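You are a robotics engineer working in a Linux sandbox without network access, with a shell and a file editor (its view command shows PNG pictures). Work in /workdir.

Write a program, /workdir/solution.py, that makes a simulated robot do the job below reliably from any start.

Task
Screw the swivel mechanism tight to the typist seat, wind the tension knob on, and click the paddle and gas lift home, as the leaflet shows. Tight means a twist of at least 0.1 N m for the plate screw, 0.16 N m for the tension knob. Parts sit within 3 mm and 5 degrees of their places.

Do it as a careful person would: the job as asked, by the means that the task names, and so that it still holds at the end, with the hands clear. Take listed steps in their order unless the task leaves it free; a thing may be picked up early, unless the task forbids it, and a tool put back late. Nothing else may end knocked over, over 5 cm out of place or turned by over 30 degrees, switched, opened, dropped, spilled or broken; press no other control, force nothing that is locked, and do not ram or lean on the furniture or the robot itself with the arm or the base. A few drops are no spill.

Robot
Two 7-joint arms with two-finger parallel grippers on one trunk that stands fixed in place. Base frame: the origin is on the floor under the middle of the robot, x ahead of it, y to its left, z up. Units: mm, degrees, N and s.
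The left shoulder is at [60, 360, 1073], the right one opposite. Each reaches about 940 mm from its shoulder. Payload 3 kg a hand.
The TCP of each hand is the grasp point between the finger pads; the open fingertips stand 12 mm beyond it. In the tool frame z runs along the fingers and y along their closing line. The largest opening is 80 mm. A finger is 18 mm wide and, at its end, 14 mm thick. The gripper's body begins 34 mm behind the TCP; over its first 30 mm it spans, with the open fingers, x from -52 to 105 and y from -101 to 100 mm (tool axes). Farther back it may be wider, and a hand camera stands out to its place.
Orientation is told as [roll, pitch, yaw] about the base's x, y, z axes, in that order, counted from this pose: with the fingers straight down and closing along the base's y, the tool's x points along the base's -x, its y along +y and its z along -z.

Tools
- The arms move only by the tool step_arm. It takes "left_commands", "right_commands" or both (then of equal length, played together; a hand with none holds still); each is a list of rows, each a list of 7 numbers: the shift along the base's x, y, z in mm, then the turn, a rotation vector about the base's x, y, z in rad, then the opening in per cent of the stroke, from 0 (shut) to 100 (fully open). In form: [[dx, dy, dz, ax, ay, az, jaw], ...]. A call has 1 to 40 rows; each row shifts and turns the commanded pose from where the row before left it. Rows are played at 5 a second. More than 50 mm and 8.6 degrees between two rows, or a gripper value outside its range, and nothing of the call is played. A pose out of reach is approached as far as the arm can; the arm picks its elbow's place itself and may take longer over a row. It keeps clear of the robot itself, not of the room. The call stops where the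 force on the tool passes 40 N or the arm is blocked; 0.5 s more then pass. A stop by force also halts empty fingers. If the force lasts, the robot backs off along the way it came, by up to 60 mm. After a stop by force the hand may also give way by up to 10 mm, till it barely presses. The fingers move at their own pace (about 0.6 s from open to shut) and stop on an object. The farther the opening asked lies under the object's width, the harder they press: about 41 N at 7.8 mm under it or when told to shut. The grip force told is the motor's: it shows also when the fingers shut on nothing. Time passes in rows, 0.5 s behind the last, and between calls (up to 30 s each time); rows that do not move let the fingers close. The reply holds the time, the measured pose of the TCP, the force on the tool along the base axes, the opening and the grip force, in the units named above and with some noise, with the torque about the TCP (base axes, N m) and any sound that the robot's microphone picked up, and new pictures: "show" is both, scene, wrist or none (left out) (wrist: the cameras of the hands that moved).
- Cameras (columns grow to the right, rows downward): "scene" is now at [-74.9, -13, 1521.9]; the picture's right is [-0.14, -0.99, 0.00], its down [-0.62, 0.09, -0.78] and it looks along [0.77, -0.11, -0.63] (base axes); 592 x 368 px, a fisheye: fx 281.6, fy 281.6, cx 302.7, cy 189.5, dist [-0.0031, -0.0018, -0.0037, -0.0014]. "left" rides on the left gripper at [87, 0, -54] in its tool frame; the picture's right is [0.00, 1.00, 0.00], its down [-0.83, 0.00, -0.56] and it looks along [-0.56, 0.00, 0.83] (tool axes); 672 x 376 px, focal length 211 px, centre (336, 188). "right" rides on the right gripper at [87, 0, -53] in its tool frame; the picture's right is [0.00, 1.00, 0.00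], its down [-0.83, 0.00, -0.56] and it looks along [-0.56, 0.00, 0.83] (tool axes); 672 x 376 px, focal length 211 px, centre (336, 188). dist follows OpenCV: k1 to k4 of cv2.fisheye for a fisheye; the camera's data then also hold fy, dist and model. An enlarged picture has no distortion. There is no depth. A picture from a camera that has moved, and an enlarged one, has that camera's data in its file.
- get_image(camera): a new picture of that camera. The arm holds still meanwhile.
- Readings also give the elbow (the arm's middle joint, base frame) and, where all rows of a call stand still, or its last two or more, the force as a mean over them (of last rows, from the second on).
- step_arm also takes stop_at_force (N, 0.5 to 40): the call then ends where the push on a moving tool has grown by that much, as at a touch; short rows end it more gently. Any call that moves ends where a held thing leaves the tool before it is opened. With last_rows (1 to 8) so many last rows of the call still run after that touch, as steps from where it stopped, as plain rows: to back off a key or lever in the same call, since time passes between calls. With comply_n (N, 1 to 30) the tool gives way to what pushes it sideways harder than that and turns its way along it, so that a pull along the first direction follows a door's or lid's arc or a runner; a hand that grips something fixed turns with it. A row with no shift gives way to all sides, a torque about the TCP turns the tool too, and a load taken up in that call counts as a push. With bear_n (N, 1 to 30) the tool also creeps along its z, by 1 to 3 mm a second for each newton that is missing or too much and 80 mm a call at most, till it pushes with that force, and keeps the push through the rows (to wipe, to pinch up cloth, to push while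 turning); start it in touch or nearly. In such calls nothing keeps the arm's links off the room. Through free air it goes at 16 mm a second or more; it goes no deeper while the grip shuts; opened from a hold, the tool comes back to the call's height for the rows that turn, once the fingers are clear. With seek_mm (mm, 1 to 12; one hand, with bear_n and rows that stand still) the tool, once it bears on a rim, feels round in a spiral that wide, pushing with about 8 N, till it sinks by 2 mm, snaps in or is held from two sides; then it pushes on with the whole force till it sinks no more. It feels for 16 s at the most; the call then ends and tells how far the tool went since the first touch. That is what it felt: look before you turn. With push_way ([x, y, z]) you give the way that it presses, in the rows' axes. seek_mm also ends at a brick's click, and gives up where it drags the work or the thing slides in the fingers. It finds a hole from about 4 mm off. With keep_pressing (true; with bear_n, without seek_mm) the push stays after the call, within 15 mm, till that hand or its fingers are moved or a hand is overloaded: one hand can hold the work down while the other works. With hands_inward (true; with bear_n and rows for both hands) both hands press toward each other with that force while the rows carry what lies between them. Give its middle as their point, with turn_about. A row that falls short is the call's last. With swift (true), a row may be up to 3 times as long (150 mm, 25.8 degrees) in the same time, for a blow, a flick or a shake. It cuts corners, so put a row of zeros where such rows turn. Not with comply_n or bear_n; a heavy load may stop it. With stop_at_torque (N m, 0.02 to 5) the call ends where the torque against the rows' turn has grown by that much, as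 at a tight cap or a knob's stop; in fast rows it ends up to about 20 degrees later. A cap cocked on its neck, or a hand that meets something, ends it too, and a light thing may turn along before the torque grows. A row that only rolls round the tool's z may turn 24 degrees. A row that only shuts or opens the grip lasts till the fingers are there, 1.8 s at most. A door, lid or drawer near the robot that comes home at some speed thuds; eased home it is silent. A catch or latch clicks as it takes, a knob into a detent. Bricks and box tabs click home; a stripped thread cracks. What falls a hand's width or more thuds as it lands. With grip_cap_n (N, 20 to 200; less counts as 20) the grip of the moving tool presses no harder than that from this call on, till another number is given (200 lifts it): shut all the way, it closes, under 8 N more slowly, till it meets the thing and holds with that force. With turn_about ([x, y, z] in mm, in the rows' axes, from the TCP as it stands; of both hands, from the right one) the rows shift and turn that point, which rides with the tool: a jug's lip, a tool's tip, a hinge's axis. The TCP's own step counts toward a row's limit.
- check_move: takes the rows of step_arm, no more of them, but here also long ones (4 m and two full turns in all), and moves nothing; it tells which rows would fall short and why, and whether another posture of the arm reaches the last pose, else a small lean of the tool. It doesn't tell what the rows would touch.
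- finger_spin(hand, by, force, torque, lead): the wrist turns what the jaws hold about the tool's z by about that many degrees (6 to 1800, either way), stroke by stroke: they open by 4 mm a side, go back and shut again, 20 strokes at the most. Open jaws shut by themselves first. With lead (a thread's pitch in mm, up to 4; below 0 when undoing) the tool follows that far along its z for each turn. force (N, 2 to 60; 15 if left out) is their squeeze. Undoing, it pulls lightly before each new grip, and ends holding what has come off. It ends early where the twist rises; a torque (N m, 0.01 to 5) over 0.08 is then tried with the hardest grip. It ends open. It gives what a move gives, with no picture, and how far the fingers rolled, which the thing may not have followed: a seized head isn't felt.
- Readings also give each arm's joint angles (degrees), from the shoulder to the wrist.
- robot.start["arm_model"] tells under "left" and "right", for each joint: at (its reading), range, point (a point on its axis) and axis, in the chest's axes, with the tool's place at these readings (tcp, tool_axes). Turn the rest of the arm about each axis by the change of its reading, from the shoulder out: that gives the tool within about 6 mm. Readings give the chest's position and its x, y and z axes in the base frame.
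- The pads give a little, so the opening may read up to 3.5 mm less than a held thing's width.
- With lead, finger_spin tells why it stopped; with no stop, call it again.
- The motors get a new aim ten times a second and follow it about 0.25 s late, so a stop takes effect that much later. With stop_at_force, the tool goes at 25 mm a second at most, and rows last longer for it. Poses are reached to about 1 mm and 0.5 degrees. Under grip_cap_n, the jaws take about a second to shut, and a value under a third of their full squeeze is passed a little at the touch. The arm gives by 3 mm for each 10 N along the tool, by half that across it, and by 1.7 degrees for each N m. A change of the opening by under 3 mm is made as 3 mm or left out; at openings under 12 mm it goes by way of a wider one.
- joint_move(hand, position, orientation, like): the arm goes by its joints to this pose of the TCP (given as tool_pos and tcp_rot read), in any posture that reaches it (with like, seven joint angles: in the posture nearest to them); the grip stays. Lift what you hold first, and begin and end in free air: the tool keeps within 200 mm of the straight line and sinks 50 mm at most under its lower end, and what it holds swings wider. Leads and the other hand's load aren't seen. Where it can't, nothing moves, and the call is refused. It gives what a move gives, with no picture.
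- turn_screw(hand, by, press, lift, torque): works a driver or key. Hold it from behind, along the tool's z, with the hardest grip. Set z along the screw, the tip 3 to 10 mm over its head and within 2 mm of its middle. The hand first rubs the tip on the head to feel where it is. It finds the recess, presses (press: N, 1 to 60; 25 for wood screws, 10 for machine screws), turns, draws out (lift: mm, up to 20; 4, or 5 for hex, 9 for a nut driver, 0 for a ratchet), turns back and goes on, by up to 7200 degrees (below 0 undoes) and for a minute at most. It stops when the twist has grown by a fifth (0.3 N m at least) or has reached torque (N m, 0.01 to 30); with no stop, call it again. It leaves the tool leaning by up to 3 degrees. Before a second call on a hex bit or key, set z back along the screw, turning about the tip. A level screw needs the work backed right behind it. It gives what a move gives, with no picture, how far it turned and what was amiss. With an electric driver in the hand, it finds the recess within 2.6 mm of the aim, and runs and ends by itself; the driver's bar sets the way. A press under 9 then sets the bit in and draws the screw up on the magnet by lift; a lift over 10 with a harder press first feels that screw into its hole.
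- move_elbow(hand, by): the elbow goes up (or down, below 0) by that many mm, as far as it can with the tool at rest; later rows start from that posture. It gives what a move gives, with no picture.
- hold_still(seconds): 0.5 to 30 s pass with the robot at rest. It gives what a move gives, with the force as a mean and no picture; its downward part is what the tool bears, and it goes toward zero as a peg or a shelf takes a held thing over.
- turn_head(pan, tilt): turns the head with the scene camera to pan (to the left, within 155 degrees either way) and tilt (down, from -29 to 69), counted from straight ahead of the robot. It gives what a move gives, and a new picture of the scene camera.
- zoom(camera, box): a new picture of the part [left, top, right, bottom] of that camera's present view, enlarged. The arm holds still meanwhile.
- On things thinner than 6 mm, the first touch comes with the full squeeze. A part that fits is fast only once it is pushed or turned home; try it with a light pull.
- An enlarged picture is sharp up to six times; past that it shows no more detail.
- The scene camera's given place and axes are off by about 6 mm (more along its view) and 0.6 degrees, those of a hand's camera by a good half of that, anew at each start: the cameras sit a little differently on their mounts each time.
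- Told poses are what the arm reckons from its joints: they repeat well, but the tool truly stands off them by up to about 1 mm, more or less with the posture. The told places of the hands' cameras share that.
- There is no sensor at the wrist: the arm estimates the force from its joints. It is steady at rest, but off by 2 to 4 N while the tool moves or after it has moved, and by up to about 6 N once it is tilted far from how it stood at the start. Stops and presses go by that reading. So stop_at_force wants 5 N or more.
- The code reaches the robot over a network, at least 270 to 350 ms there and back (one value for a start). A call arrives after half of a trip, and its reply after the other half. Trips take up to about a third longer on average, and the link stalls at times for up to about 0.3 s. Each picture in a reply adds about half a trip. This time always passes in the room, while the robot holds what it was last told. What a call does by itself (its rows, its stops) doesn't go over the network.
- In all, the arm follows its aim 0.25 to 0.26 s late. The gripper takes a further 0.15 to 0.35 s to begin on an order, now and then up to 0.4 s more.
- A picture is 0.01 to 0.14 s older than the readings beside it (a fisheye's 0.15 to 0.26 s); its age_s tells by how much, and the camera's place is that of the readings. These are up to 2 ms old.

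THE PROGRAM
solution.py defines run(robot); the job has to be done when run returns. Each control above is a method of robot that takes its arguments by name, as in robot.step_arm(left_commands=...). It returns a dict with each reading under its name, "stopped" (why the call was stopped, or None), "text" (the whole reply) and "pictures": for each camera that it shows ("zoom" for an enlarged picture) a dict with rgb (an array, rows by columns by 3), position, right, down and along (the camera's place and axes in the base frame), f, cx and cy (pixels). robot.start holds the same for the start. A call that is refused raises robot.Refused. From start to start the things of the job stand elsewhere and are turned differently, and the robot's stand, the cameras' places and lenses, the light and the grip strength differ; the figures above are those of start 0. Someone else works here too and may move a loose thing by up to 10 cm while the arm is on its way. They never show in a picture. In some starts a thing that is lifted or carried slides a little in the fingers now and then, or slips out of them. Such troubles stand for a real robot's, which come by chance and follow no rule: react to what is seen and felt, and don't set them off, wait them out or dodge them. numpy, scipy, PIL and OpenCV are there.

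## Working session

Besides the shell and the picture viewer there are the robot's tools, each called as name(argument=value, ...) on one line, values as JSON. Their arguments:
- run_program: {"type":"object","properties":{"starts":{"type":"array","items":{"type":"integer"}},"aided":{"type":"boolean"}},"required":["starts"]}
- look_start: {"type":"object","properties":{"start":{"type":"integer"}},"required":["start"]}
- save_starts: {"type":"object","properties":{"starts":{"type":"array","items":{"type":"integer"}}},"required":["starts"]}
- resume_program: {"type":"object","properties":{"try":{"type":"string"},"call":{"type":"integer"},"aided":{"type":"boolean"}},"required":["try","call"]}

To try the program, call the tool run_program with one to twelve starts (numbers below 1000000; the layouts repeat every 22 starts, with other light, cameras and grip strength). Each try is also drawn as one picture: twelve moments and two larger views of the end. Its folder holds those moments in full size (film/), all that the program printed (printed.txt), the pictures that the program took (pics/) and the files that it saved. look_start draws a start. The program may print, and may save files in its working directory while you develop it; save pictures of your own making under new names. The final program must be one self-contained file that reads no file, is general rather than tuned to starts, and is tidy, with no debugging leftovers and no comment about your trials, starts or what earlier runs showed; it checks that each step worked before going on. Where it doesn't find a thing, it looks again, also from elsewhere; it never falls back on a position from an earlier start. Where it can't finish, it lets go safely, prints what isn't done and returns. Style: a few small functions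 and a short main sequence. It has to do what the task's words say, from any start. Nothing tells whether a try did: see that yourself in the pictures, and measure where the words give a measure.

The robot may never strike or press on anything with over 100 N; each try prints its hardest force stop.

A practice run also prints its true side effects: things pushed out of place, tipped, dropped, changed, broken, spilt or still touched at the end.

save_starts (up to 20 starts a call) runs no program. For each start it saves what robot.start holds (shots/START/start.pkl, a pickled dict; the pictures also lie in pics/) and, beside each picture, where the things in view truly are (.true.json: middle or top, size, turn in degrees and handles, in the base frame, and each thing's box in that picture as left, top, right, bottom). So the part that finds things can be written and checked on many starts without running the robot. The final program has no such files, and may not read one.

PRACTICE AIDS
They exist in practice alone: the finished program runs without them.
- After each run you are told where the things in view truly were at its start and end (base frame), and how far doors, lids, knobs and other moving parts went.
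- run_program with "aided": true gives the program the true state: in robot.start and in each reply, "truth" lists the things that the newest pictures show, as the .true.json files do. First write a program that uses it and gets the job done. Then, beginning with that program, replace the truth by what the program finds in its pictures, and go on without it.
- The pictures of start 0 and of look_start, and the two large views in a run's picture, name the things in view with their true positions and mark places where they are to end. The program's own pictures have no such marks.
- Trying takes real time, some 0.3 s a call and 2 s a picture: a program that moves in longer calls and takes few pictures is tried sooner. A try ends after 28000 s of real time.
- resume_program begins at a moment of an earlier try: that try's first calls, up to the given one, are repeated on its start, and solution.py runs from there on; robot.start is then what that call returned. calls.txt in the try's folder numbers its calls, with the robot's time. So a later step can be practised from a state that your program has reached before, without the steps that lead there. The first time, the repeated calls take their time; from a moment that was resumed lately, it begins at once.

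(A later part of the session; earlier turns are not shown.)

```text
 inspect 565 paddle True [864.7 254.4 739.8] y-100.2 []
 take left paddle [865.6 254.6 739.8] y-100.2 lean [ -3. -14.] cost 7.0 w 17.3 # 573
   shape tab 575 [-1.  1.  0.] [0.65, 0.35]
   feel mate # 584 True [-0.1 -1.5 21.5] [ 0.5 -1.2 -2.1]
   #585 step_arm > the left tool went since the first touch: [-1.2, 0.5, -1.4] | stopped in row 8 (left hand): it sank and bears again, or is held from two sides; the commanded pose is now the measured one
   bear mate 8 [ 644.9 -207.   839.6] [-2.1  0.8  0.7]
  mate paddle # 586 [ -0.9  -0.9 -15.6]
   bear fit_paddle 10 [ 645.  -207.3  839.4] [-8.4  4.  10.2]
   feel touch_top # 593 True [-0.7 -0.4 15.3] [0.3 1.2 2.9]
  top paddle right 0.3 []
   bear press_home 15 [ 644.4 -206.9  855.3] [-5.  -0.4 15.6]
   bear press_home 22 [ 644.5 -206.8  855.2] [-7.4 -1.1 21.8]
   #597 step_arm > heard: snap
   bear press_home 30 [ 644.4 -206.9  853.8] [-11.8  -2.5  31.9]
CHECKPOINT fit_paddle call 600 clock 1669.3
 inspect 602 mechanism True [657.5 -82.  795.4] y-94.5 []
seat right [658.5 -81.9 795.4] y-94.5 []
 inspect 604 gas lift True [ 719.  -407.9  856.4] y0.0 []
 take right gas lift [ 718.8 -407.7  856.4] y0.0 lean [-0.  0.] cost 0.0 w 46.2 # 611
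   feel mate # 614 False [ 0.  -0.4  0.5] [-2.4  2.1 -5.8]
  mate gas lift # 614 [  0.   -0.4 -17.5]
   bear sink_lift 10 [ 684.5  -84.4 1005.4] [1.1 1.1 3.6]
 sunk [684.5 -84.6 943.5] []
   feel touch_top # 621 True [ 0.7  0.4 20.4] [0.7 0.2 0.5]
  top gas lift right 5.4 []
   bear press_home 15 [ 685.4  -84.4 1034.3] [ 0.6  0.7 14.2]
   bear press_home 22 [ 686.5  -83.3 1034.1] [ 0.4  0.4 22.8]
   #625 step_arm > heard: snap
   bear press_home 30 [ 685.2  -84.3 1033.1] [-4.9 -2.1 30.1]
CHECKPOINT fit_lift call 628 clock 1735.6
The seat is assembled.

start 48: the program ran to its end; ended at 1727 s after 658 calls; force stops 0; side effects: none; picture: runs/056_start48/film.png
truly, at the start (base frame, mm): typist seat middle [718.0, 70.0, 767.0], turned -89.0 degrees; swivel mechanism middle [677.0, 403.0, 770.0], turned 45.0 degrees; plate screw middle [718.0, -317.0, 744.0], turned -177.0 degrees; plate screw middle [553.0, -229.0, 744.0], turned 162.0 degrees; plate screw middle [726.0, -282.0, 744.0], turned -96.0 degrees; plate screw middle [739.0, -189.0, 744.0], turned 79.0 degrees; tension knob middle [845.0, 315.0, 754.0], turned -85.0 degrees; lever paddle middle [904.0, 393.0, 750.0], turned -159.0 degrees; short gas lift middle [605.0, -359.0, 765.0], turned 121.0 degrees; electric cross screwdriver middle [805.0, -213.0, 899.0], turned -90.0 degrees; cross screwdriver middle [805.0, -298.0, 841.0], turned -90.0 degrees; way bar (green end pushed in: it drives in; red: o middle [800.0, -213.0, 848.0], slid to 5.0 (shut -5.0, open 5.0); electric cross screwdriver shaft middle [806.0, -213.0, 795.0], turned to -0.0 degrees (shut 0.0, open 360.0); fibre washer middle [701.0, 590.0, 757.0], turned -90.0 degrees; spindle bush middle [591.0, 605.0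, 757.0], turned -90.0 degrees
truly, at the end (base frame, mm): typist seat middle [657.0, 67.0, 767.0], turned -91.0 degrees; swivel mechanism middle [656.0, 44.0, 825.0], turned -91.0 degrees; plate screw middle [716.0, 136.0, 793.0], turned -30.0 degrees; plate screw middle [600.0, 124.0, 793.0], turned -3.0 degrees; plate screw middle [597.0, 12.0, 793.0], turned -27.0 degrees; plate screw middle [713.0, -4.0, 793.0], turned -17.0 degrees; tension knob middle [614.0, 69.0, 856.0], turned -112.0 degrees; lever paddle middle [650.0, -88.0, 831.0], turned -91.0 degrees; short gas lift middle [683.0, 67.0, 923.0], turned -169.0 degrees
truly, parts that move: way bar (green end pushed in: it drives in; red: o slides from -5 (shut) to 5 (open) mm: 5 at the start, 5 to 5 on the way, 5 at the end; electric cross screwdriver shaft turns from 0 (shut) to 360 (open) degrees: -0 at the start, -56586.1 to -0 on the way, -56586.1 at the end
 794.5] y-91.2 []
seat left [657.2  67.  794.5] y-90.8 []
 inspect 546 knob True [843.5 316.8 739.5] y0.0 []
 inspect 548 knob True [844.5 316.7 739.5] y0.0 []
 take left knob [844.2 316.1 739.5] y0.0 lean [0. 0.] cost 0.0 w 39.8 # 555
   shape circle 557 [-0.4  1.   0. ] [0.88, 0.22]
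   feel mate # 561 True [-0.1 -0.9  8.4] [-0.2  0.5  1.5]
  mate knob # 561 [-0.1 -0.9 -6.6]
   #562 finger_spin > fingers rolled: 1020.0 | strokes: 7
   #563 finger_spin > fingers rolled: 900.0 | strokes: 6
   #564 finger_spin > fingers rolled: 234.0 | strokes: 4 | stopped: the twist at the wrist rose to the torque asked for
   feel touch_top # 568 True [-0.  -0.1 15.8] [-2.1  0.3  2. ]
  top knob left 0.8 []
CHECKPOINT wind_knob call 571 clock 1496.9
 inspect 573 mechanism True [655.9  68.2 794.5] y-91.4 []
seat left [656.   67.8 794.5] y-91.0 []
 inspect 575 paddle True [931.7 404.2 739.5] y110.9 []
 inspect 577 paddle True [931.6 404.3 739.5] y111.0 []
 take left paddle [932.1 405.  739.5] y111.1 lean [ 13. -33.] cost 13.7 w 18.0 # 585
 carried True left paddle # 594
 inspect 596 paddle True [911.5 404.8 739.5] y111.0 []
 take left paddle [911.4 404.8 739.5] y111.0 lean [  9. -23.] cost 10.3 w 18.0 # 603
   shape tab 605 [-0.3  0.3  0. ] [0.84, 0.4]
   feel mate # 613 True [ 0.5 -0.4  9.9] [-1.5  0.4  1.6]
  mate paddle # 613 [  0.5  -0.4 -15.1]
   bear fit_paddle 10 [651.8 -56.2 839.6] [-2.9  0.2  9.3]
   feel touch_top # 620 True [ 0.   1.2 15.1] [ 0.  -0.9 -0.1]
  top paddle right 0.1 []
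   bear press_home 15 [651.6 -55.4 854.6] [-6.7 -3.1 16.5]
   bear press_home 22 [651.6 -55.4 854.5] [-8.8 -4.3 22. ]
   #624 step_arm > heard: snap
   bear press_home 30 [651.4 -55.8 853.8] [-12.   -8.   29.5]
CHECKPOINT fit_paddle call 627 clock 1631.0
 inspect 629 mechanism True [656.8  66.7 795.1] y-91.4 []
seat right [656.9  66.4 795.1] y-91.0 []
 inspect 631 gas lift True [ 589.5 -367.6  765.1] y-153.9 []
 take right gas lift [ 588.7 -367.9  765.1] y-154.3 lean [0. 0.] cost 0.0 w 47.8 # 638
   feel mate # 643 False [ 0.8  1.5 -1.5] [ 1.3 -1.3 -7.5]
  mate gas lift # 643 [  0.8   1.5 -19.5]
   bear sink_lift 10 [682.5  67.7 951.4] [-1.1 -4.   3.8]
 sunk [684.7  67.6 944. ] []
   feel touch_top # 651 True [-0.5  0.4 19.4] [-1.   0.5  3.6]
  top gas lift left 4.4 []
   bear press_home 15 [ 684.4   68.3 1033.7] [-1.3 -0.7 13.7]
   #654 step_arm > heard: snap
   bear press_home 22 [ 684.7   68.  1032.8] [-2.7  0.2 21.5]
CHECKPOINT fit_lift call 657 clock 1720.8
The seat is assembled.

start 49: the program ran to its end; ended at 1606 s after 600 calls; force stops 1, the hardest at 40 N; side effects: none; picture: runs/056_start49/film.png
truly, at the start (base frame, mm): typist seat middle [731.0, 10.0, 767.0], turned -90.0 degrees; swivel mechanism middle [675.0, 309.0, 770.0], turned 88.0 degrees; plate screw middle [533.0, -99.0, 744.0], turned -14.0 degrees; plate screw middle [550.0, -60.0, 744.0], turned 91.0 degrees; plate screw middle [649.0, -421.0, 744.0], turned -150.0 degrees; plate screw middle [726.0, -279.0, 744.0], turned 167.0 degrees; tension knob middle [801.0, 301.0, 754.0], turned -42.0 degrees; lever paddle middle [884.0, 331.0, 750.0], turned -180.0 degrees; short gas lift middle [548.0, -404.0, 765.0], turned 89.0 degrees; electric cross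 screwdriver middle [805.0, -262.0, 899.0], turned -90.0 degrees; cross screwdriver middle [805.0, -347.0, 841.0], turned -90.0 degrees; way bar (green end pushed in: it drives in; red: o middle [800.0, -262.0, 848.0], slid to 5.0 (shut -5.0, open 5.0); electric cross screwdriver shaft middle [806.0, -262.0, 795.0], turned to -0.0 degrees (shut 0.0, open 360.0)
truly, at the end (base frame, mm): typist seat middle [660.0, 8.0, 767.0], turned -91.0 degrees; swivel mechanism middle [660.0, -15.0, 825.0], turned -91.0 degrees; plate screw middle [601.0, -47.0, 793.0], turned 105.0 degrees; plate screw middle [603.0, 65.0, 793.0], turned 55.0 degrees; plate screw middle [719.0, 77.0, 793.0], turned 15.0 degrees; plate screw middle [717.0, -63.0, 793.0], turned 133.0 degrees; tension knob middle [618.0, 9.0, 856.0], turned -69.0 degrees; lever paddle middle [655.0, -147.0, 831.0], turned -91.0 degrees; short gas lift middle [687.0, 8.0, 923.0], turned -171.0 degrees
truly, parts that move: way bar (green end pushed in: it drives in; red: o slides from -5 (shut) to 5 (open) mm: 5 at the start, 5 to 5 on the way, 5 at the end; electric cross screwdriver shaft turns from 0 (shut) to 360 (open) degrees: -0 at the start, -18316.8 to -0 on the way, -18316.8 at the end
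  0. ] [0.74, 0.3]
   feel mate # 501 True [0.  0.6 8.6] [-0.8 -0.8 -0.4]
  mate knob # 501 [ 0.   0.6 -6.4]
   #502 finger_spin > fingers rolled: 1100.0 | strokes: 7
   #503 finger_spin > fingers rolled: 900.0 | strokes: 6
   #504 finger_spin > fingers rolled: 135.0 | strokes: 3 | stopped: the twist at the wrist rose to the torque asked for
   feel touch_top # 508 True [ 0.8  0.3 15.5] [ 0.1  0.1 -0.2]
  top knob left 0.5 []
CHECKPOINT wind_knob call 511 clock 1389.9
 inspect 513 mechanism True [660.9   8.3 795. ] y-90.8 []
seat left [661.7   8.2 795. ] y-90.7 []
 inspect 515 paddle True [915.5 330.7 740. ] y90.7 []
 inspect 517 paddle True [915.5 330.7 740. ] y90.4 []
 take left paddle [915.9 330.2 740. ] y90.3 lean [  0. -25.] cost 10.3 w 17.6 # 524
 carried True left paddle # 534
 inspect 536 paddle True [896.1 323.9 740. ] y87.8 []
 take left paddle [895.7 324.2 740. ] y87.3 lean [ -1. -15.] cost 7.0 w 17.6 # 543
   shape tab 545 [-1.  -0.6  0. ] [0.89, 0.43]
   feel mate # 553 True [-0.1  0.2 22.3] [ 0.7 -0.6 -1.4]
   #554 step_arm > the left tool went since the first touch: [-0.8, 0.4, -12.5] | stopped in row 8 (left hand): it sank and bears again, or is held from two sides; the commanded pose is now the measured one
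   bear mate 8 [ 655.7 -115.7  839.7] [-0.1 -0.5 -0.2]
  mate paddle # 555 [ -0.5   0.6 -15. ]
   bear fit_paddle 10 [ 656.3 -116.2  839.5] [-0.4  1.4 10.3]
   feel touch_top # 562 True [ 0.   0.8 14.9] [-0.7 -1.3  1.9]
  top paddle right -0.1 []
   bear press_home 15 [ 656.3 -115.5  855. ] [-6.  -3.4 15.7]
   bear press_home 22 [ 656.3 -115.4  854.9] [-8.7 -3.2 23.3]
   #566 step_arm > heard: snap
   bear press_home 30 [ 656.3 -115.5  853.8] [-11.2  -6.3  30.3]
CHECKPOINT fit_paddle call 569 clock 1521.8
 inspect 571 mechanism True [660.6   8.4 795.4] y-91.0 []
seat right [661.3   8.2 795.4] y-90.9 []
 inspect 573 gas lift True [ 615.9 -335.   856.4] y-60.2 []
 take right gas lift [ 620.7 -335.4  856.4] y-60.2 lean [-0.  0.] cost 0.0 w 46.7 # 581
   feel mate # 585 False [ 1.1 -0.3 -1.4] [-0.3  0.1 -5.9]
  mate gas lift # 585 [  1.1  -0.3 -19.4]
   bear sink_lift 10 [ 688.6    8.6 1004. ] [1.1 0.8 3.6]
 sunk [688.4   8.8 942. ] []
   feel touch_top # 593 True [ 0.3 -1.  21.3] [ 0.3 -1.1  0.5]
  top gas lift left 6.3 []
   bear press_home 15 [ 689.3    7.3 1033.9] [ 0.3 -1.  14.7]
   #596 step_arm > heard: snap
   bear press_home 22 [ 688.7    7.8 1033. ] [-3.9  1.9 21.8]
CHECKPOINT fit_lift call 599 clock 1599.5
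The seat is assembled.

start 50: the program ran to its end; ended at 1755 s after 672 calls; force stops 2, the hardest at 42 N; side effects: none; picture: runs/056_start50/film.png
truly, at the start (base frame, mm): typist seat middle [764.0, 83.0, 767.0], turned -92.0 degrees; swivel mechanism middle [618.0, 398.0, 770.0], turned -84.0 degrees; plate screw middle [554.0, -314.0, 744.0], turned -130.0 degrees; plate screw middle [536.0, -191.0, 744.0], turned -97.0 degrees; plate screw middle [565.0, -100.0, 744.0], turned -55.0 degrees; plate screw middle [554.0, 26.0, 744.0], turned -68.0 degrees; tension knob middle [875.0, 315.0, 754.0], turned -144.0 degrees; lever paddle middle [901.0, 464.0, 750.0], turned 154.0 degrees; short gas lift middle [672.0, -251.0, 765.0], turned -84.0 degrees; electric cross screwdriver middle [805.0, -162.0, 899.0], turned -90.0 degrees; cross screwdriver middle [805.0, -247.0, 841.0], turned -90.0 degrees; way bar (green end pushed in: it drives in; red: o middle [800.0, -162.0, 848.0], slid to 5.0 (shut -5.0, open 5.0); electric cross screwdriver shaft middle [806.0, -162.0, 795.0], turned to -0.0 degrees (shut 0.0, open 360.0)
truly, at the end (base frame, mm): typist seat middle [646.0, 77.0, 767.0], turned -97.0 degrees; swivel mechanism middle [644.0, 53.0, 825.0], turned -96.0 degrees; plate screw middle [696.0, 1.0, 793.0], turned 0.0 degrees; plate screw middle [595.0, 139.0, 793.0], turned -19.0 degrees; plate screw middle [582.0, 28.0, 793.0], turned -31.0 degrees; plate screw middle [712.0, 140.0, 793.0], turned -16.0 degrees; tension knob middle [605.0, 82.0, 856.0], turned -132.0 degrees; lever paddle middle [628.0, -77.0, 831.0], turned -96.0 degrees; short gas lift middle [674.0, 74.0, 923.0], turned 135.0 degrees
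truly, parts that move: way bar (green end pushed in: it drives in; red: o slides from -5 (shut) to 5 (open) mm: 5 at the start, 5 to 5 on the way, 5 at the end; electric cross screwdriver shaft turns from 0 (shut) to 360 (open) degrees: -0 at the start, -45623.1 to -0 on the way, -45623.1 at the end
 # 577 [-0.1 -0.6 -5. ]
   #578 finger_spin > fingers rolled: 1110.0 | strokes: 7
   #579 finger_spin > fingers rolled: 890.0 | strokes: 6
   #580 finger_spin > fingers rolled: 135.0 | strokes: 3 | stopped: the twist at the wrist rose to the torque asked for
   feel touch_top # 584 True [ 1.1  0.9 15.3] [ 1.   0.8 -0.4]
  top knob left 0.3 []
CHECKPOINT wind_knob call 587 clock 1513.0
 inspect 589 mechanism True [647.5  78.9 795.4] y-96.0 []
seat left [647.1  79.  795.4] y-96.0 []
 inspect 591 paddle True [928.3 450.1 740.4] y64.1 []
 inspect 593 paddle True [928.3 449.9 740.4] y64.0 []
 take left paddle [930.  450.  740.4] y64.4 lean [-11. -23.] cost 20.5 w 39.6 # 600
 carried True left paddle # 606
 inspect 608 paddle True [909.3 449.  740.4] y107.7 []
 take left paddle [908.9 449.6 740.4] y107.6 lean [  8. -24.] cost 10.3 w 17.8 # 615
   shape tab 617 [-0.8 -0.7  0. ] [0.82, 0.47]
   feel mate # 623 True [-0.   0.4  9.8] [0.2 1.6 1.3]
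  mate paddle # 623 [ -0.    0.4 -15.2]
   bear fit_paddle 10 [632.1 -44.7 840.4] [-3.5  5.9  9.2]
   feel touch_top # 630 True [ 0.2 -1.5 14. ] [-2.3 -1.4  0.5]
  top paddle right -1.0 []
   bear press_home 15 [632.2 -46.8 854.4] [-7.1 -4.9 14.9]
   bear press_home 22 [632.2 -46.8 854.3] [-9.4 -6.5 21. ]
   bear press_home 30 [632.2 -46.8 854.2] [-12.4  -8.7  29.5]
   #635 step_arm > heard: snap | stopped in row 17 (right hand): the force on the tool passed its limit at 42 N (the readings are from after the stop); the commanded pose is now the measured one
   feel press_home # 635 True [0.7 0.3 5.3] [-2.5  0.3  0.6]
CHECKPOINT fit_paddle call 637 clock 1641.1
 inspect 639 mechanism True [647.1  80.3 794.1] y-95.5 []
seat right [646.7  80.4 794.1] y-95.5 []
 inspect 641 gas lift True [ 673.6 -268.5  764.1] y-83.5 []
 take right gas lift [ 673.6 -269.8  764.1] y-83.1 lean [  9. -15.] cost 10.4 w 47.9 # 649
   feel mate # 654 True [ 0.  -1.1 15.1] [-2.3  3.6 -9.2]
   #655 step_arm > the right tool went since the first touch: [-3.9, -1.4, 0.5]
   bear mate 8 [670.3  75.7 960.5] [-1.2  1.1 -0.1]
  mate gas lift # 656 [ -3.8  -1.6 -26.7]
   bear sink_lift 10 [670.5  76.1 960.3] [-2.3  0.   3.5]
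 sunk [670.4  76.4 943.4] []
   feel touch_top # 665 True [ 0.7 -0.2 20.2] [ 0.  -0.6  0.4]
  top gas lift left 5.2 []
   bear press_home 15 [ 671.6   74.8 1033.9] [-0.5 -0.2 15.3]
   #668 step_arm > heard: snap
   bear press_home 22 [ 671.1   75.2 1033.1] [-3.1  2.2 22. ]
CHECKPOINT fit_lift call 671 clock 1749.3
The seat is assembled.

start 52: the program ran to its end; ended at 1480 s after 578 calls; force stops 0; side effects: none; picture: runs/056_start52/film.png
truly, at the start (base frame, mm): typist seat middle [740.0, 69.0, 767.0], turned -84.0 degrees; swivel mechanism middle [629.0, 405.0, 770.0], turned 145.0 degrees; plate screw middle [555.0, -230.0, 744.0], turned -107.0 degrees; plate screw middle [743.0, -212.0, 744.0], turned 159.0 degrees; plate screw middle [533.0, -78.0, 744.0], turned -153.0 degrees; tension knob middle [878.0, 347.0, 754.0], turned 40.0 degrees; lever paddle middle [897.0, 431.0, 750.0], turned -10.0 degrees; short gas lift middle [583.0, -361.0, 765.0], turned -140.0 degrees; electric cross screwdriver middle [805.0, -213.0, 899.0], turned -90.0 degrees; way bar (green end pushed in: it drives in; red: o middle [800.0, -213.0, 848.0], slid to 5.0 (shut -5.0, open 5.0); cross screwdriver middle [805.0, -298.0, 841.0], turned -90.0 degrees; electric cross screwdriver shaft middle [806.0, -213.0, 795.0], turned to -0.0 degrees (shut 0.0, open 360.0)
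truly, at the end (base frame, mm): typist seat middle [655.0, 67.0, 767.0], turned -86.0 degrees; swivel mechanism middle [657.0, 43.0, 825.0], turned -86.0 degrees; plate screw middle [593.0, 119.0, 793.0], turned -3.0 degrees; plate screw middle [708.0, 141.0, 793.0], turned -2.0 degrees; plate screw middle [601.0, 7.0, 793.0], turned -42.0 degrees; plate screw middle [717.0, 1.0, 793.0], turned 5.0 degrees; tension knob middle [613.0, 64.0, 855.0], turned 18.0 degrees; lever paddle middle [664.0, -88.0, 831.0], turned -86.0 degrees; short gas lift middle [682.0, 69.0, 923.0], turned -159.0 degrees
truly, parts that move: way bar (green end pushed in: it drives in; red: o slides from -5 (shut) to 5 (open) mm: 5 at the start, 5 to 5 on the way, 5 at the end; electric cross screwdriver shaft turns from 0 (shut) to 360 (open) degrees: -0 at the start, -8129.2 to -0 on the way, -8129.2 at the end
 [657.5  67.4 794.4] y-85.9 []
seat left [657.6  67.  794.4] y-85.9 []
 inspect 468 knob True [878.9 347.2 739.4] y-0.0 []
 inspect 470 knob True [878.1 347.9 739.4] y-0.0 []
 take left knob [878.3 347.1 739.4] y-0.0 lean [  0. -15.] cost 7.5 w 39.8 # 477
 carried True left knob # 483
 inspect 485 knob True [838.5 348.2 739.4] y-0.0 []
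 take left knob [838.6 349.  739.4] y-0.0 lean [-0.  0.] cost 0.0 w 39.8 # 492
   shape circle 494 [-0.6  0.9  0. ] [0.89, 0.23]
   feel mate # 502 True [-0.3  0.4  7.8] [-0.9  0.   1.5]
  mate knob # 502 [-0.3  0.4 -7.2]
   #503 finger_spin > fingers rolled: 1030.0 | strokes: 7
   #504 finger_spin > fingers rolled: 890.0 | strokes: 6
   #505 finger_spin > fingers rolled: 234.0 | strokes: 4 | stopped: the twist at the wrist rose to the torque asked for
   feel touch_top # 509 True [-0.4  0.5 15.3] [-1.4  1.1  1.2]
  top knob left 0.3 []
CHECKPOINT wind_knob call 512 clock 1300.7
 inspect 514 mechanism True [656.6  67.7 794.4] y-86.0 []
seat left [656.8  67.4 794.4] y-85.9 []
 inspect 516 paddle True [867.5 436.5 739.4] y-100.3 []
 inspect 518 paddle True [867.4 436.5 739.4] y-100.3 []
 take left paddle [867.4 436.8 739.4] y-100.2 lean [ -3. -15.] cost 7.0 w 17.6 # 525
   shape tab 527 [-1.4  0.8  0. ] [0.8, 0.41]
   feel mate # 530 True [-0.5 -0.7 18.3] [-0.6 -1.8 -0.8]
  mate paddle # 530 [-0.5 -0.7 -6.7]
   bear fit_paddle 10 [661.8 -57.2 839.1] [-4.1 -2.  10.9]
   feel touch_top # 537 True [-0.8  0.5 14.9] [1.8 1.4 3.9]
  top paddle right -0.1 []
   bear press_home 15 [660.9 -56.  854.9] [-1.5 -0.8 15.1]
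   bear press_home 22 [661.  -55.9 854.8] [-4.  -1.  21.2]
   #541 step_arm > heard: snap
   bear press_home 30 [660.7 -56.3 853.7] [-7.3 -2.8 30.1]
CHECKPOINT fit_paddle call 544 clock 1384.2
 inspect 546 mechanism True [655.9  66.8 795. ] y-86.1 []
seat right [656.1  66.4 795. ] y-86.0 []
 inspect 548 gas lift True [ 594.8 -376.   765. ] y-52.8 []
 take right gas lift [ 595.5 -376.6  765. ] y-52.8 lean [-0.  0.] cost 0.0 w 48.0 # 555
   feel mate # 563 False [0.  0.7 0.4] [ 0.2 -3.4 -4.4]
  mate gas lift # 563 [  0.    0.7 -17.6]
   bear sink_lift 10 [682.7  69.1 952.2] [-1.1 -4.   3. ]
 sunk [682.8  68.7 944.3] []
   feel touch_top # 571 True [ 0.7  0.5 18.5] [-2.2  0.   1.2]
  top gas lift left 3.5 []
   bear press_home 15 [ 683.4   69.2 1033.1] [-2.2  0.3 14.1]
   #574 step_arm > heard: snap
   bear press_home 22 [ 683.8   69.  1032.3] [-2.8  0.8 21.2]
CHECKPOINT fit_lift call 577 clock 1474.7
The seat is assembled.

start 53: the program ran to its end; ended at 1591 s after 586 calls; force stops 1, the hardest at 42 N; side effects: none; picture: runs/056_start53/film.png
truly, at the start (base frame, mm): typist seat middle [752.0, 130.0, 767.0], turned 87.0 degrees; swivel mechanism middle [672.0, 451.0, 770.0], turned -2.0 degrees; plate screw middle [565.0, -295.0, 744.0], turned 76.0 degrees; plate screw middle [648.0, -80.0, 744.0], turned 93.0 degrees; plate screw middle [557.0, -166.0, 744.0], turned 176.0 degrees; plate screw middle [547.0, -245.0, 744.0], turned 158.0 degrees; tension knob middle [900.0, 351.0, 754.0], turned -94.0 degrees; lever paddle middle [904.0, 460.0, 750.0], turned 81.0 degrees; short gas lift middle [687.0, -305.0, 765.0], turned -116.0 degrees; electric cross screwdriver middle [805.0, -162.0, 899.0], turned -90.0 degrees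; cross screwdriver middle [805.0, -247.0, 841.0], turned -90.0 degrees; way bar (green end pushed in: it drives in; red: o middle [800.0, -162.0, 848.0], slid to 5.0 (shut -5.0, open 5.0); electric cross screwdriver shaft middle [806.0, -162.0, 795.0], turned to -0.0 degrees (shut 0.0, open 360.0)
truly, at the end (base frame, mm): typist seat middle [650.0, 73.0, 767.0], turned 86.0 degrees; swivel mechanism middle [650.0, 97.0, 825.0], turned 86.0 degrees; plate screw middle [711.0, 124.0, 793.0], turned -10.0 degrees; plate screw middle [587.0, 7.0, 793.0], turned 38.0 degrees; plate screw middle [596.0, 146.0, 793.0], turned 48.0 degrees; tension knob middle [691.0, 70.0, 855.0], turned -6.0 degrees; lever paddle middle [662.0, 228.0, 831.0], turned 86.0 degrees; short gas lift middle [622.0, 75.0, 923.0], turned 150.0 degrees
truly, parts that move: way bar (green end pushed in: it drives in; red: o slides from -5 (shut) to 5 (open) mm: 5 at the start, 5 to 5 on the way, 5 at the end; electric cross screwdriver shaft turns from 0 (shut) to 360 (open) degrees: -0 at the start, -7762.3 to -0 on the way, -7762.3 at the end
e [0.4 0.8 9.1] [-0.7  1.4  1.4]
  mate knob # 484 [ 0.4  0.8 -5.9]
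   #485 finger_spin > fingers rolled: 1130.0 | strokes: 7
   #486 finger_spin > fingers rolled: 890.0 | strokes: 6
   #487 finger_spin > fingers rolled: 135.0 | strokes: 4 | stopped: the twist at the wrist rose to the torque asked for
   feel touch_top # 491 True [ 0.5  0.2 15.1] [-0.8  0.4  2.6]
  top knob left 0.1 []
CHECKPOINT wind_knob call 494 clock 1356.2
 inspect 496 mechanism True [648.9  72.1 793.9] y85.8 []
seat left [649.6  71.6 793.9] y86.0 []
 inspect 498 paddle True [898.2 428.8 738.9] y-9.2 []
 inspect 500 paddle True [898.4 428.9 738.9] y-9.0 []
 take left paddle [897.4 429.4 738.9] y-9.3 lean [ -4. -25.] cost 21.3 w 20.8 # 507
 carried True left paddle # 514
 inspect 516 paddle True [879.4 428.  738.9] y36.2 []
 take left paddle [879.  428.9 738.9] y36.3 lean [-20. -15.] cost 10.3 w 17.7 # 523
   shape tab 525 None []
   shape tab 527 None [0.39, 0.31]
   shape tab 529 None [0.26, 0.26]
   shape tab 531 [-0.9  1.8  0. ] [0.73, 0.62]
   feel mate # 540 True [-0.1 -0.9  9.8] [0.2 0.  0.8]
  mate paddle # 540 [ -0.1  -0.9 -15.2]
   bear fit_paddle 10 [659.3 196.7 839. ] [-1.4 -1.7  9.7]
   feel touch_top # 546 True [ 0.2  0.8 14.6] [-0.8  0.3  1.6]
  top paddle left -0.4 []
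   bear press_home 15 [659.4 198.1 853.6] [-6.4  2.2 14.9]
   bear press_home 22 [659.5 198.  853.5] [-9.1  2.9 21.3]
   bear press_home 30 [659.5 198.  853.3] [-10.    3.8  30.1]
   #551 step_arm > heard: snap | stopped in row 20 (left hand): the force on the tool passed its limit at 42 N (the readings are from after the stop); the commanded pose is now the measured one
   feel press_home # 551 True [ 1.1 -0.9  5.2] [-3.3  0.7  7.6]
CHECKPOINT fit_paddle call 553 clock 1490.8
 inspect 556 mechanism True [648.   73.1 794.1] y85.7 []
seat right [648.7  72.7 794.1] y86.0 []
 inspect 558 gas lift True [ 678.  -320.3  764.1] y-116.3 []
 take right gas lift [ 677.7 -321.2  764.1] y-116.6 lean [0. 0.] cost 0.0 w 48.0 # 566
   feel mate # 571 False [ 0.6 -0.1 -0.5] [ 4.2 -3.7 -6.4]
  mate gas lift # 571 [  0.6  -0.1 -18.5]
   bear sink_lift 10 [621.9  75.2 949.3] [ 1.5 -6.1  2.9]
 sunk [621.3  75.4 942.8] []
   feel touch_top # 579 True [ 1.3 -0.2 19.6] [-0.4  0.9  0.6]
  top gas lift left 4.6 []
   bear press_home 15 [ 622.4   75.3 1032.7] [-0.4 -0.1 14.3]
   #582 step_arm > heard: snap
   bear press_home 22 [ 622.3   75.4 1031.6] [-5.6  1.8 21.6]
CHECKPOINT fit_lift call 585 clock 1585.6
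The seat is assembled.

start 54: the program ran to its end; ended at 1995 s after 743 calls; force stops 0; side effects: none; picture: runs/056_start54/film.png
truly, at the start (base frame, mm): typist seat middle [712.0, 141.0, 767.0], turned -92.0 degrees; swivel mechanism middle [717.0, 454.0, 770.0], turned -96.0 degrees; plate screw middle [680.0, -199.0, 744.0], turned 59.0 degrees; plate screw middle [569.0, -81.0, 744.0], turned -149.0 degrees; plate screw middle [520.0, -197.0, 744.0], turned -174.0 degrees; plate screw middle [539.0, -155.0, 744.0], turned -58.0 degrees; tension knob middle [945.0, 364.0, 754.0], turned -154.0 degrees; lever paddle middle [921.0, 464.0, 750.0], turned -139.0 degrees; short gas lift middle [566.0, -311.0, 765.0], turned -49.0 degrees; cross screwdriver middle [805.0, -248.0, 841.0], turned -90.0 degrees; electric cross screwdriver middle [805.0, -163.0, 899.0], turned -90.0 degrees; way bar (green end pushed in: it drives in; red: o middle [800.0, -163.0, 848.0], slid to 5.0 (shut -5.0, open 5.0); electric cross screwdriver shaft middle [806.0, -163.0, 795.0], turned to -0.0 degrees (shut 0.0, open 360.0)
truly, at the end (base frame, mm): typist seat middle [656.0, 72.0, 767.0], turned -92.0 degrees; swivel mechanism middle [656.0, 48.0, 825.0], turned -92.0 degrees; plate screw middle [716.0, 140.0, 793.0], turned 19.0 degrees; plate screw middle [712.0, 0.0, 793.0], turned 14.0 degrees; plate screw middle [599.0, 130.0, 793.0], turned -33.0 degrees; plate screw middle [596.0, 18.0, 793.0], turned -49.0 degrees; tension knob middle [614.0, 73.0, 856.0], turned -98.0 degrees; lever paddle middle [650.0, -83.0, 831.0], turned -92.0 degrees; short gas lift middle [683.0, 71.0, 923.0], turned 162.0 degrees
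truly, parts that move: way bar (green end pushed in: it drives in; red: o slides from -5 (shut) to 5 (open) mm: 5 at the start, 5 to 5 on the way, 5 at the end; electric cross screwdriver shaft turns from 0 (shut) to 360 (open) degrees: -0 at the start, -50043.9 to -0 on the way, -50043.9 at the end
.6 483.9 738.6] y130.9 []
 inspect 636 paddle False [944.6 483.9 738.6] []
TROUBLE # 636 take < pick < carry < fetch < bring_over < fit_paddle
fit_paddle: the paddle is no longer where it was
 RECOVERED # 639
 inspect 641 mechanism True [658.   70.7 793.6] y-92.0 []
seat left [657.4  70.9 793.6] y-91.9 []
 inspect 646 paddle False [944.6 483.9 738.6] []
 inspect 650 paddle True [874.4 413.8 738.6] y130.4 []
 inspect 652 paddle True [874.4 413.5 738.6] y130.2 []
 take left paddle [874.4 413.9 738.6] y130.6 lean [ 16. -19.] cost 12.1 w 17.8 # 659
   shape tab 661 [-1.2  1.1  0. ] [0.71, 0.46]
   feel mate # 665 True [-0.1  0.6  9.6] [-0.5 -0.6 -2.2]
  mate paddle # 665 [ -0.1   0.6 -15.4]
   bear fit_paddle 10 [650.5 -51.7 838.5] [-5.8  3.9 11.1]
   feel touch_top # 673 True [ 0.5  0.2 16.5] [ 0.2 -2.   1.6]
  top paddle right 1.5 []
   bear press_home 15 [651.  -51.8 855. ] [-5.1 -3.5 15.2]
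   bear press_home 22 [651.  -51.7 854.9] [-7.9 -4.5 21.5]
   #677 step_arm > heard: snap
   bear press_home 30 [650.8 -52.  853.8] [-11.5  -5.6  29.9]
CHECKPOINT fit_paddle call 680 clock 1786.3
 inspect 682 mechanism True [656.2  72.  795.1] y-92.0 []
seat right [655.6  72.2 795.1] y-91.8 []
 inspect 684 gas lift True [ 577.4 -324.9  765.1] y-49.7 []
 take right gas lift [ 578.2 -325.6  765.1] y-49.6 lean [-0.  0.] cost 0.0 w 48.2 # 691
   feel mate # 699 True [ 0.5 -0.2 20.2] [-0.7 -0.8 -3.5]
   #700 step_arm > the right tool went since the first touch: [5.6, -1.8, 0.3]
   bear mate 8 [690.1  69.2 979.4] [-0.5  1.5  0.3]
   #702 step_arm > the right tool went since the first touch: [-0.5, -6.2, -0.3]
   bear mate 8 [690.   62.  979.2] [2.3 2.6 0.9]
  mate gas lift # 703 [ 4.9 -9.9  1.7]
TROUBLE # 703 mate < mate < sink_lift < fit_lift
fit_lift: the gas lift did not go into its place
 RECOVERED # 712
 inspect 714 mechanism True [656.6  71.8 795.1] y-91.9 []
seat right [655.9  72.  795.1] y-91.8 []
 inspect 716 gas lift True [ 573.  -327.3  765.1] y-49.4 []
 take right gas lift [ 573.3 -328.2  765.1] y-49.2 lean [5. 4.] cost 1.7 w 47.9 # 723
   feel mate # 728 False [ 0.7 -0.1  0.2] [ 1.  -0.3 -5.1]
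  mate gas lift # 728 [  0.7  -0.1 -17.8]
   bear sink_lift 10 [685.   70.9 950.4] [ 1.  -0.6  3.3]
 sunk [684.3  70.8 946.5] []
   feel touch_top # 736 True [ 0.1  0.3 15.7] [-1.3  1.1 -0.9]
  top gas lift left 0.7 []
   #738 step_arm > heard: snap
   bear press_home 15 [ 685.5   71.2 1031.7] [-1.   2.5 14.3]
CHECKPOINT fit_lift call 742 clock 1988.8
The seat is assembled.

start 55: the program ran to its end; ended at 1666 s after 572 calls; force stops 0; side effects: none; picture: runs/056_start55/film.png
truly, at the start (base frame, mm): typist seat middle [758.0, -1.0, 767.0], turned 179.0 degrees; swivel mechanism middle [645.0, 359.0, 770.0], turned -104.0 degrees; plate screw middle [524.0, -161.0, 744.0], turned -140.0 degrees; plate screw middle [571.0, -403.0, 744.0], turned -58.0 degrees; plate screw middle [683.0, -295.0, 744.0], turned -168.0 degrees; tension knob middle [853.0, 244.0, 754.0], turned 52.0 degrees; lever paddle middle [902.0, 380.0, 750.0], turned 149.0 degrees; short gas lift middle [689.0, -383.0, 765.0], turned -114.0 degrees; electric cross screwdriver middle [805.0, -262.0, 899.0], turned -90.0 degrees; cross screwdriver middle [805.0, -347.0, 841.0], turned -90.0 degrees; way bar (green end pushed in: it drives in; red: o middle [800.0, -262.0, 848.0], slid to 5.0 (shut -5.0, open 5.0); electric cross screwdriver shaft middle [806.0, -262.0, 795.0], turned to -0.0 degrees (shut 0.0, open 360.0)
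truly, at the end (base frame, mm): typist seat middle [663.0, 31.0, 767.0], turned 176.0 degrees; swivel mechanism middle [640.0, 33.0, 825.0], turned 176.0 degrees; plate screw middle [724.0, 85.0, 793.0], turned -4.0 degrees; plate screw middle [589.0, -21.0, 793.0], turned 97.0 degrees; plate screw middle [612.0, 93.0, 793.0], turned 3.0 degrees; tension knob middle [667.0, 73.0, 855.0], turned 82.0 degrees; lever paddle middle [509.0, 45.0, 831.0], turned 176.0 degrees; short gas lift middle [662.0, 4.0, 923.0], turned -180.0 degrees
truly, parts that move: way bar (green end pushed in: it drives in; red: o slides from -5 (shut) to 5 (open) mm: 5 at the start, 5 to 5 on the way, 5 at the end; electric cross screwdriver shaft turns from 0 (shut) to 360 (open) degrees: -0 at the start, -7662.1 to -0 on the way, -7662.1 at the end
r_spin > fingers rolled: 890.0 | strokes: 6
   #452 finger_spin > fingers rolled: 234.0 | strokes: 4 | stopped: the twist at the wrist rose to the torque asked for
   feel touch_top # 456 True [ 0.1 -0.2 15.4] [-0.5 -0.2  2.6]
  top knob left 0.4 []
CHECKPOINT wind_knob call 459 clock 1366.3
 inspect 461 mechanism True [662.8  30.5 795. ] y175.5 []
seat left [662.3  30.8 795. ] y175.7 []
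 inspect 463 paddle True [927.2 364.2 740. ] y59.2 []
 inspect 465 paddle True [927.2 363.9 740. ] y59.2 []
 take left paddle [928.4 363.8 740. ] y59.2 lean [-13. -21.] cost 20.5 w 39.6 # 472
 carried True left paddle # 478
 inspect 480 paddle True [907.2 364.9 740. ] y60.5 []
 take left paddle [908.1 365.  740. ] y60.4 lean [-12. -22.] cost 10.3 w 17.6 # 487
   shape tab 489 None []
   shape tab 491 None [0.36, 0.29]
   shape tab 493 None [0.23, 0.22]
   shape tab 495 None []
   shape tab 497 None [0.37, 0.36]
TROUBLE # 497 sight < bring_over < fit_paddle
fit_paddle: the place for the paddle was not seen
 RECOVERED # 506
 inspect 508 mechanism True [663.   30.6 795. ] y175.6 []
seat left [662.4  30.9 795. ] y175.8 []
 inspect 510 paddle True [907.7 365.4 740. ] y60.3 []
 inspect 512 paddle True [907.9 365.6 740. ] y60.1 []
 take left paddle [909.6 365.  740. ] y60.2 lean [-18. -30.] cost 15.4 w 17.9 # 519
   shape tab 521 [-1.3  0.5  0. ] [0.76, 0.57]
   feel mate # 524 True [ 1.5  0.1 18.3] [ 4.9 -1.2  0.5]
  mate paddle # 524 [ 1.5  0.1 -6.7]
   bear fit_paddle 10 [538.9  42.6 839.1] [ 4.6 -0.8  8.4]
   feel touch_top # 530 True [ 0.8 -0.4 15.6] [-0.3 -0.2 -0.8]
  top paddle left 0.6 []
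   bear press_home 15 [539.9  42.2 854.5] [-5.1  1.5 14.1]
   #533 step_arm > heard: snap
   bear press_home 22 [539.7  42.8 853.7] [-7.6  4.7 20.9]
CHECKPOINT fit_paddle call 536 clock 1552.9
 inspect 539 mechanism True [663.3  31.1 794.8] y175.8 []
seat right [662.8  31.4 794.8] y176.0 []
 inspect 541 gas lift True [ 681.5 -398.8  764.8] y-114.4 []
   #544 joint_move > 
 take right gas lift [ 681.5 -399.6  764.8] y-114.0 lean [ 0. -0.] cost 5.0 w 47.8 # 552
   feel mate # 558 False [ 0.8 -0.4 -0.7] [-3.8 -2.4 -3.8]
  mate gas lift # 558 [  0.8  -0.4 -18.7]
   bear sink_lift 10 [663.4   4.  961.1] [-4.  -3.8  4.1]
 sunk [662.3   3.8 944.6] []
   feel touch_top # 566 True [ 0.4 -1.1 18.8] [ 1.3 -0.1  1.1]
  top gas lift left 3.8 []
   #568 step_arm > heard: snap
   bear press_home 15 [ 663.5    2.5 1032.7] [-1.3 -0.6 14.3]
CHECKPOINT fit_lift call 571 clock 1659.8
The seat is assembled.

start 56: the program ran to its end; ended at 3014 s after 996 calls; force stops 8, the hardest at 40 N; side effects: none; picture: runs/056_start56/film.png
truly, at the start (base frame, mm): typist seat middle [748.0, -83.0, 767.0], turned -90.0 degrees; swivel mechanism middle [682.0, 265.0, 770.0], turned -30.0 degrees; plate screw middle [535.0, -287.0, 744.0], turned 142.0 degrees; plate screw middle [716.0, -479.0, 744.0], turned -72.0 degrees; plate screw middle [739.0, -308.0, 744.0], turned -10.0 degrees; plate screw middle [551.0, -111.0, 744.0], turned -91.0 degrees; tension knob middle [860.0, 351.0, 754.0], turned 41.0 degrees; lever paddle middle [910.0, 248.0, 750.0], turned -107.0 degrees; short gas lift middle [659.0, -373.0, 764.0], turned -95.0 degrees; electric cross screwdriver middle [805.0, -363.0, 899.0], turned -90.0 degrees; way bar (green end pushed in: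 it drives in; red: o middle [800.0, -363.0, 848.0], slid to 5.0 (shut -5.0, open 5.0); cross screwdriver middle [805.0, -448.0, 841.0], turned -90.0 degrees; electric cross screwdriver shaft middle [806.0, -363.0, 795.0], turned to -0.0 degrees (shut 0.0, open 360.0); fibre washer middle [701.0, 440.0, 757.0], turned -90.0 degrees; spindle bush middle [591.0, 455.0, 757.0], turned -90.0 degrees; lock plate middle [796.0, 440.0, 758.0], turned -90.0 degrees
truly, at the end (base frame, mm): typist seat middle [661.0, -9.0, 767.0], turned -96.0 degrees; swivel mechanism middle [659.0, -32.0, 825.0], turned -96.0 degrees; plate screw middle [597.0, -58.0, 793.0], turned 125.0 degrees; plate screw middle [727.0, 55.0, 793.0], turned -42.0 degrees; tension knob middle [620.0, -3.0, 855.0], turned 6.0 degrees; lever paddle middle [642.0, -162.0, 831.0], turned -96.0 degrees; short gas lift middle [635.0, -373.0, 764.0], turned -97.0 degrees; way bar (green end pushed in: it drives in; red: o middle [800.0, -363.0, 848.0], slid to 5.0 (shut -5.0, open 5.0); electric cross screwdriver shaft middle [806.0, -363.0, 795.0], turned to -7820.7 degrees (shut 0.0, open 360.0); electric cross screwdriver middle [805.0, -363.0, 899.0], turned -90.0 degrees; stool castor middle [597.0, 537.0, 782.0], turned -90.0 degrees
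truly, parts that move: way bar (green end pushed in: it drives in; red: o slides from -5 (shut) to 5 (open) mm: 5 at the start, 5 to 5 on the way, 5 at the end; electric cross screwdriver shaft turns from 0 (shut) to 360 (open) degrees: -0 at the start, -7820.7 to -0 on the way, -7820.7 at the end
se right gas lift # 874
   feel drag # 877 True [ 0.7 -0.1  5.7] [1.  2.2 1.2]
TROUBLE # 881 fetch < sink_lift < fit_lift
fit_lift: no hand finds a way to bring the gas lift to its place
   #886 joint_move > 
 RECOVERED # 886
 inspect 888 mechanism True [661.4  -9.2 794.7] y-96.6 []
seat right [661.3  -9.9 794.7] y-96.7 []
 inspect 890 gas lift True [ 615.4 -373.4  764.7] y179.2 []
 carried False right gas lift # 890
   feel drag # 893 True [-0.8 -0.3  5.2] [1.1 1.4 1.6]
 inspect 903 gas lift False [ 555.4 -372.6  764.7] []
 inspect 907 gas lift True [ 616.4 -373.2  764.7] y179.2 []
 carried False right gas lift # 907
   feel drag # 910 True [-0.5 -0.6  5.3] [1.1 1.4 0.2]
   #911 step_arm > stopped in row 15 (right hand): the force on the tool passed its limit at 40 N (the readings are from after the stop); the commanded pose is now the measured one
 inspect 921 gas lift False [ 556.4 -372.3  764.7] []
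 inspect 926 gas lift True [ 615.7 -373.7  764.7] y179.2 []
 carried False right gas lift # 926
   feel drag # 930 True [-0.3 -0.7  5.2] [1.4 0.5 0. ]
 inspect 940 gas lift False [ 555.7 -372.8  764.7] []
 inspect 944 gas lift True [ 616.2 -373.2  764.7] y179.2 []
 carried False right gas lift # 944
   feel drag # 947 True [0.3 0.8 5.2] [ 1.5  0.2 -1.1]
   #949 step_arm > stopped in row 1 (right hand): the force on the tool passed its limit at 40 N (the readings are from after the stop); the commanded pose is now the measured one
 inspect 952 gas lift True [ 616.3 -373.2  764.7] y179.3 []
 carried False right gas lift # 952
   feel drag # 955 True [-0.2  0.1  5.3] [ 1.9 -0.2 -0.7]
   #956 step_arm > stopped in row 16 (right hand): the force on the tool passed its limit at 40 N (the readings are from after the stop); the commanded pose is now the measured one
TROUBLE # 958 fetch < sink_lift < fit_lift
fit_lift: no hand finds a way to bring the gas lift to its place
   #963 joint_move > 
 RECOVERED # 963
 inspect 965 mechanism True [661.4  -9.2 794.7] y-96.5 []
seat right [661.3  -9.9 794.7] y-96.7 []
 inspect 967 gas lift True [ 603.9 -374.1  764.7] y179.4 []
 carried False right gas lift # 967
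   feel drag # 970 True [-0.3 -0.3  5. ] [0.6 1.7 0.6]
 inspect 982 gas lift False [ 564.  -373.6  764.7] []
 inspect 986 gas lift True [ 616.4 -373.3  764.7] y179.2 []
 carried False right gas lift # 986
   feel drag # 989 True [-0.3 -0.4  5.5] [0.6 0.7 0.9]
 inspect 995 gas lift True [ 615.6 -373.3  764.7] y179.1 []
 carried False right gas lift # 995
DEV TIME LIMIT

start 62: the program ran to its end; ended at 2005 s after 712 calls; force stops 0; side effects: none; picture: runs/056_start62/film.png
truly, at the start (base frame, mm): typist seat middle [719.0, -33.0, 767.0], turned -89.0 degrees; swivel mechanism middle [660.0, 297.0, 770.0], turned 131.0 degrees; plate screw middle [695.0, -457.0, 744.0], turned -81.0 degrees; plate screw middle [538.0, -383.0, 744.0], turned -179.0 degrees; plate screw middle [640.0, -309.0, 744.0], turned 117.0 degrees; plate screw middle [601.0, -449.0, 744.0], turned 104.0 degrees; tension knob middle [828.0, 203.0, 754.0], turned -16.0 degrees; lever paddle middle [876.0, 318.0, 750.0], turned 81.0 degrees; short gas lift middle [734.0, -313.0, 765.0], turned -100.0 degrees; electric cross screwdriver middle [805.0, -312.0, 899.0], turned -90.0 degrees; way bar (green end pushed in: it drives in; red: o middle [800.0, -312.0, 848.0], slid to 5.0 (shut -5.0, open 5.0); cross screwdriver middle [805.0, -397.0, 841.0], turned -90.0 degrees; electric cross screwdriver shaft middle [806.0, -312.0, 795.0], turned to -0.0 degrees (shut 0.0, open 360.0); fibre washer middle [701.0, 490.0, 757.0], turned -90.0 degrees; spindle bush middle [591.0, 505.0, 757.0], turned -90.0 degrees; lock plate middle [796.0, 490.0, 758.0], turned -90.0 degrees
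truly, at the end (base frame, mm): typist seat middle [659.0, -36.0, 767.0], turned -92.0 degrees; swivel mechanism middle [659.0, -59.0, 825.0], turned -92.0 degrees; plate screw middle [715.0, -108.0, 793.0], turned 142.0 degrees; tension knob middle [617.0, -34.0, 855.0], turned -48.0 degrees; lever paddle middle [653.0, -190.0, 831.0], turned -92.0 degrees; short gas lift middle [686.0, -36.0, 923.0], turned -170.0 degrees
truly, parts that move: way bar (green end pushed in: it drives in; red: o slides from -5 (shut) to 5 (open) mm: 5 at the start, 5 to 5 on the way, 5 at the end; electric cross screwdriver shaft turns from 0 (shut) to 360 (open) degrees: -0 at the start, -14617.4 to -0 on the way, -14617.4 at the end
60.   855. ] [-4.3 -1.2 15.3]
   bear press_home 22 [ 654.6 -160.   854.9] [-7.7 -2.7 23.4]
   #600 step_arm > heard: snap
   bear press_home 30 [ 654.4 -159.8  853.9] [-9.7 -3.7 30. ]
CHECKPOINT fit_paddle call 603 clock 1690.8
 inspect 605 mechanism True [660.2 -35.4 795.1] y-91.7 []
seat right [660.2 -35.8 795.1] y-92.1 []
 inspect 607 gas lift True [ 720.3 -424.1  765.1] y-103.0 []
 take right gas lift [ 728.9 -429.2  765.1] y-112.7 lean [ 23. -24.] cost 14.0 w 48.5 # 616
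   feel mate # 624 True [ 0.8  0.5 22.2] [ 2.1 -1.9 -3.7]
   #625 step_arm > the right tool went since the first touch: [-2.0, 7.1, -29.6] | stopped in row 8 (right hand): it sank and bears again, or is held from two sides; the commanded pose is now the measured one
   bear mate 8 [667.2 -19.  966.7] [ 2.6 -2.8 -3.3]
  mate gas lift # 626 [ -1.    6.8 -25.4]
   bear sink_lift 10 [667.  -18.8 966.7] [ 2.2 -2.7  2.7]
   #629 step_arm > heard: thud
   #630 step_arm > heard: thud
 sunk [686.  -29.8 947.1] []
   feel touch_top # 633 False [-0.8  0.4  0.2] [ 1.9 -1.9  1.9]
TROUBLE # 633 touch_top < press_home < fit_lift
fit_lift: the gas lift was not felt in its place
 RECOVERED # 636
 inspect 638 mechanism True [660.2 -35.2 795.1] y-91.5 []
seat right [660.2 -35.7 795.1] y-92.0 []
 inspect 644 gas lift False [686.  -29.6 947.1] []
 inspect 648 gas lift False [ 665.  -210.6  911.1] []
 inspect 650 gas lift False [ 629.  -208.6  820.1] []
 inspect 652 gas lift False [ 763.  -164.6  911.1] []
 inspect 654 gas lift False [ 681.  -210.6  820.1] []
 inspect 658 gas lift False [509.  -20.6 874.1] []
 inspect 660 gas lift False [ 777.  -200.6  874.1] []
 inspect 664 gas lift False [ 647.  -368.1  856.1] []
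 inspect 668 gas lift False [ 607.  -248.1  765.1] []
 inspect 670 gas lift False [ 649.  -240.1  765.1] []
 inspect 676 gas lift False [ 633.  -146.1  874.1] []
 inspect 681 gas lift True [885.7 201.5 765.1] y-46.6 []
 take left gas lift [885.7 202.8 765.1] y-46.2 lean [ -5. -16.] cost 14.4 w 47.8 # 690
   feel mate # 697 False [ 0.1  0.5 -0.9] [ 5.9 -4.7 -2.9]
  mate gas lift # 697 [  0.1   0.5 -18.9]
   bear sink_lift 10 [682.7 -29.6 948.2] [ 6.1 -1.6  5.4]
 sunk [687.5 -35.2 950.4] []
   feel touch_top # 705 True [-0.1  1.2 11.7] [ 2.6 -2.6  1.8]
  top gas lift right -3.3 []
   bear press_home 15 [ 688.1  -34.1 1032.6] [ 1.1 -1.9 15.1]
   #708 step_arm > heard: snap
   bear press_home 22 [ 687.7  -34.  1032.7] [-0.3 -3.  21.9]
CHECKPOINT fit_lift call 711 clock 1998.5
The seat is assembled.
```

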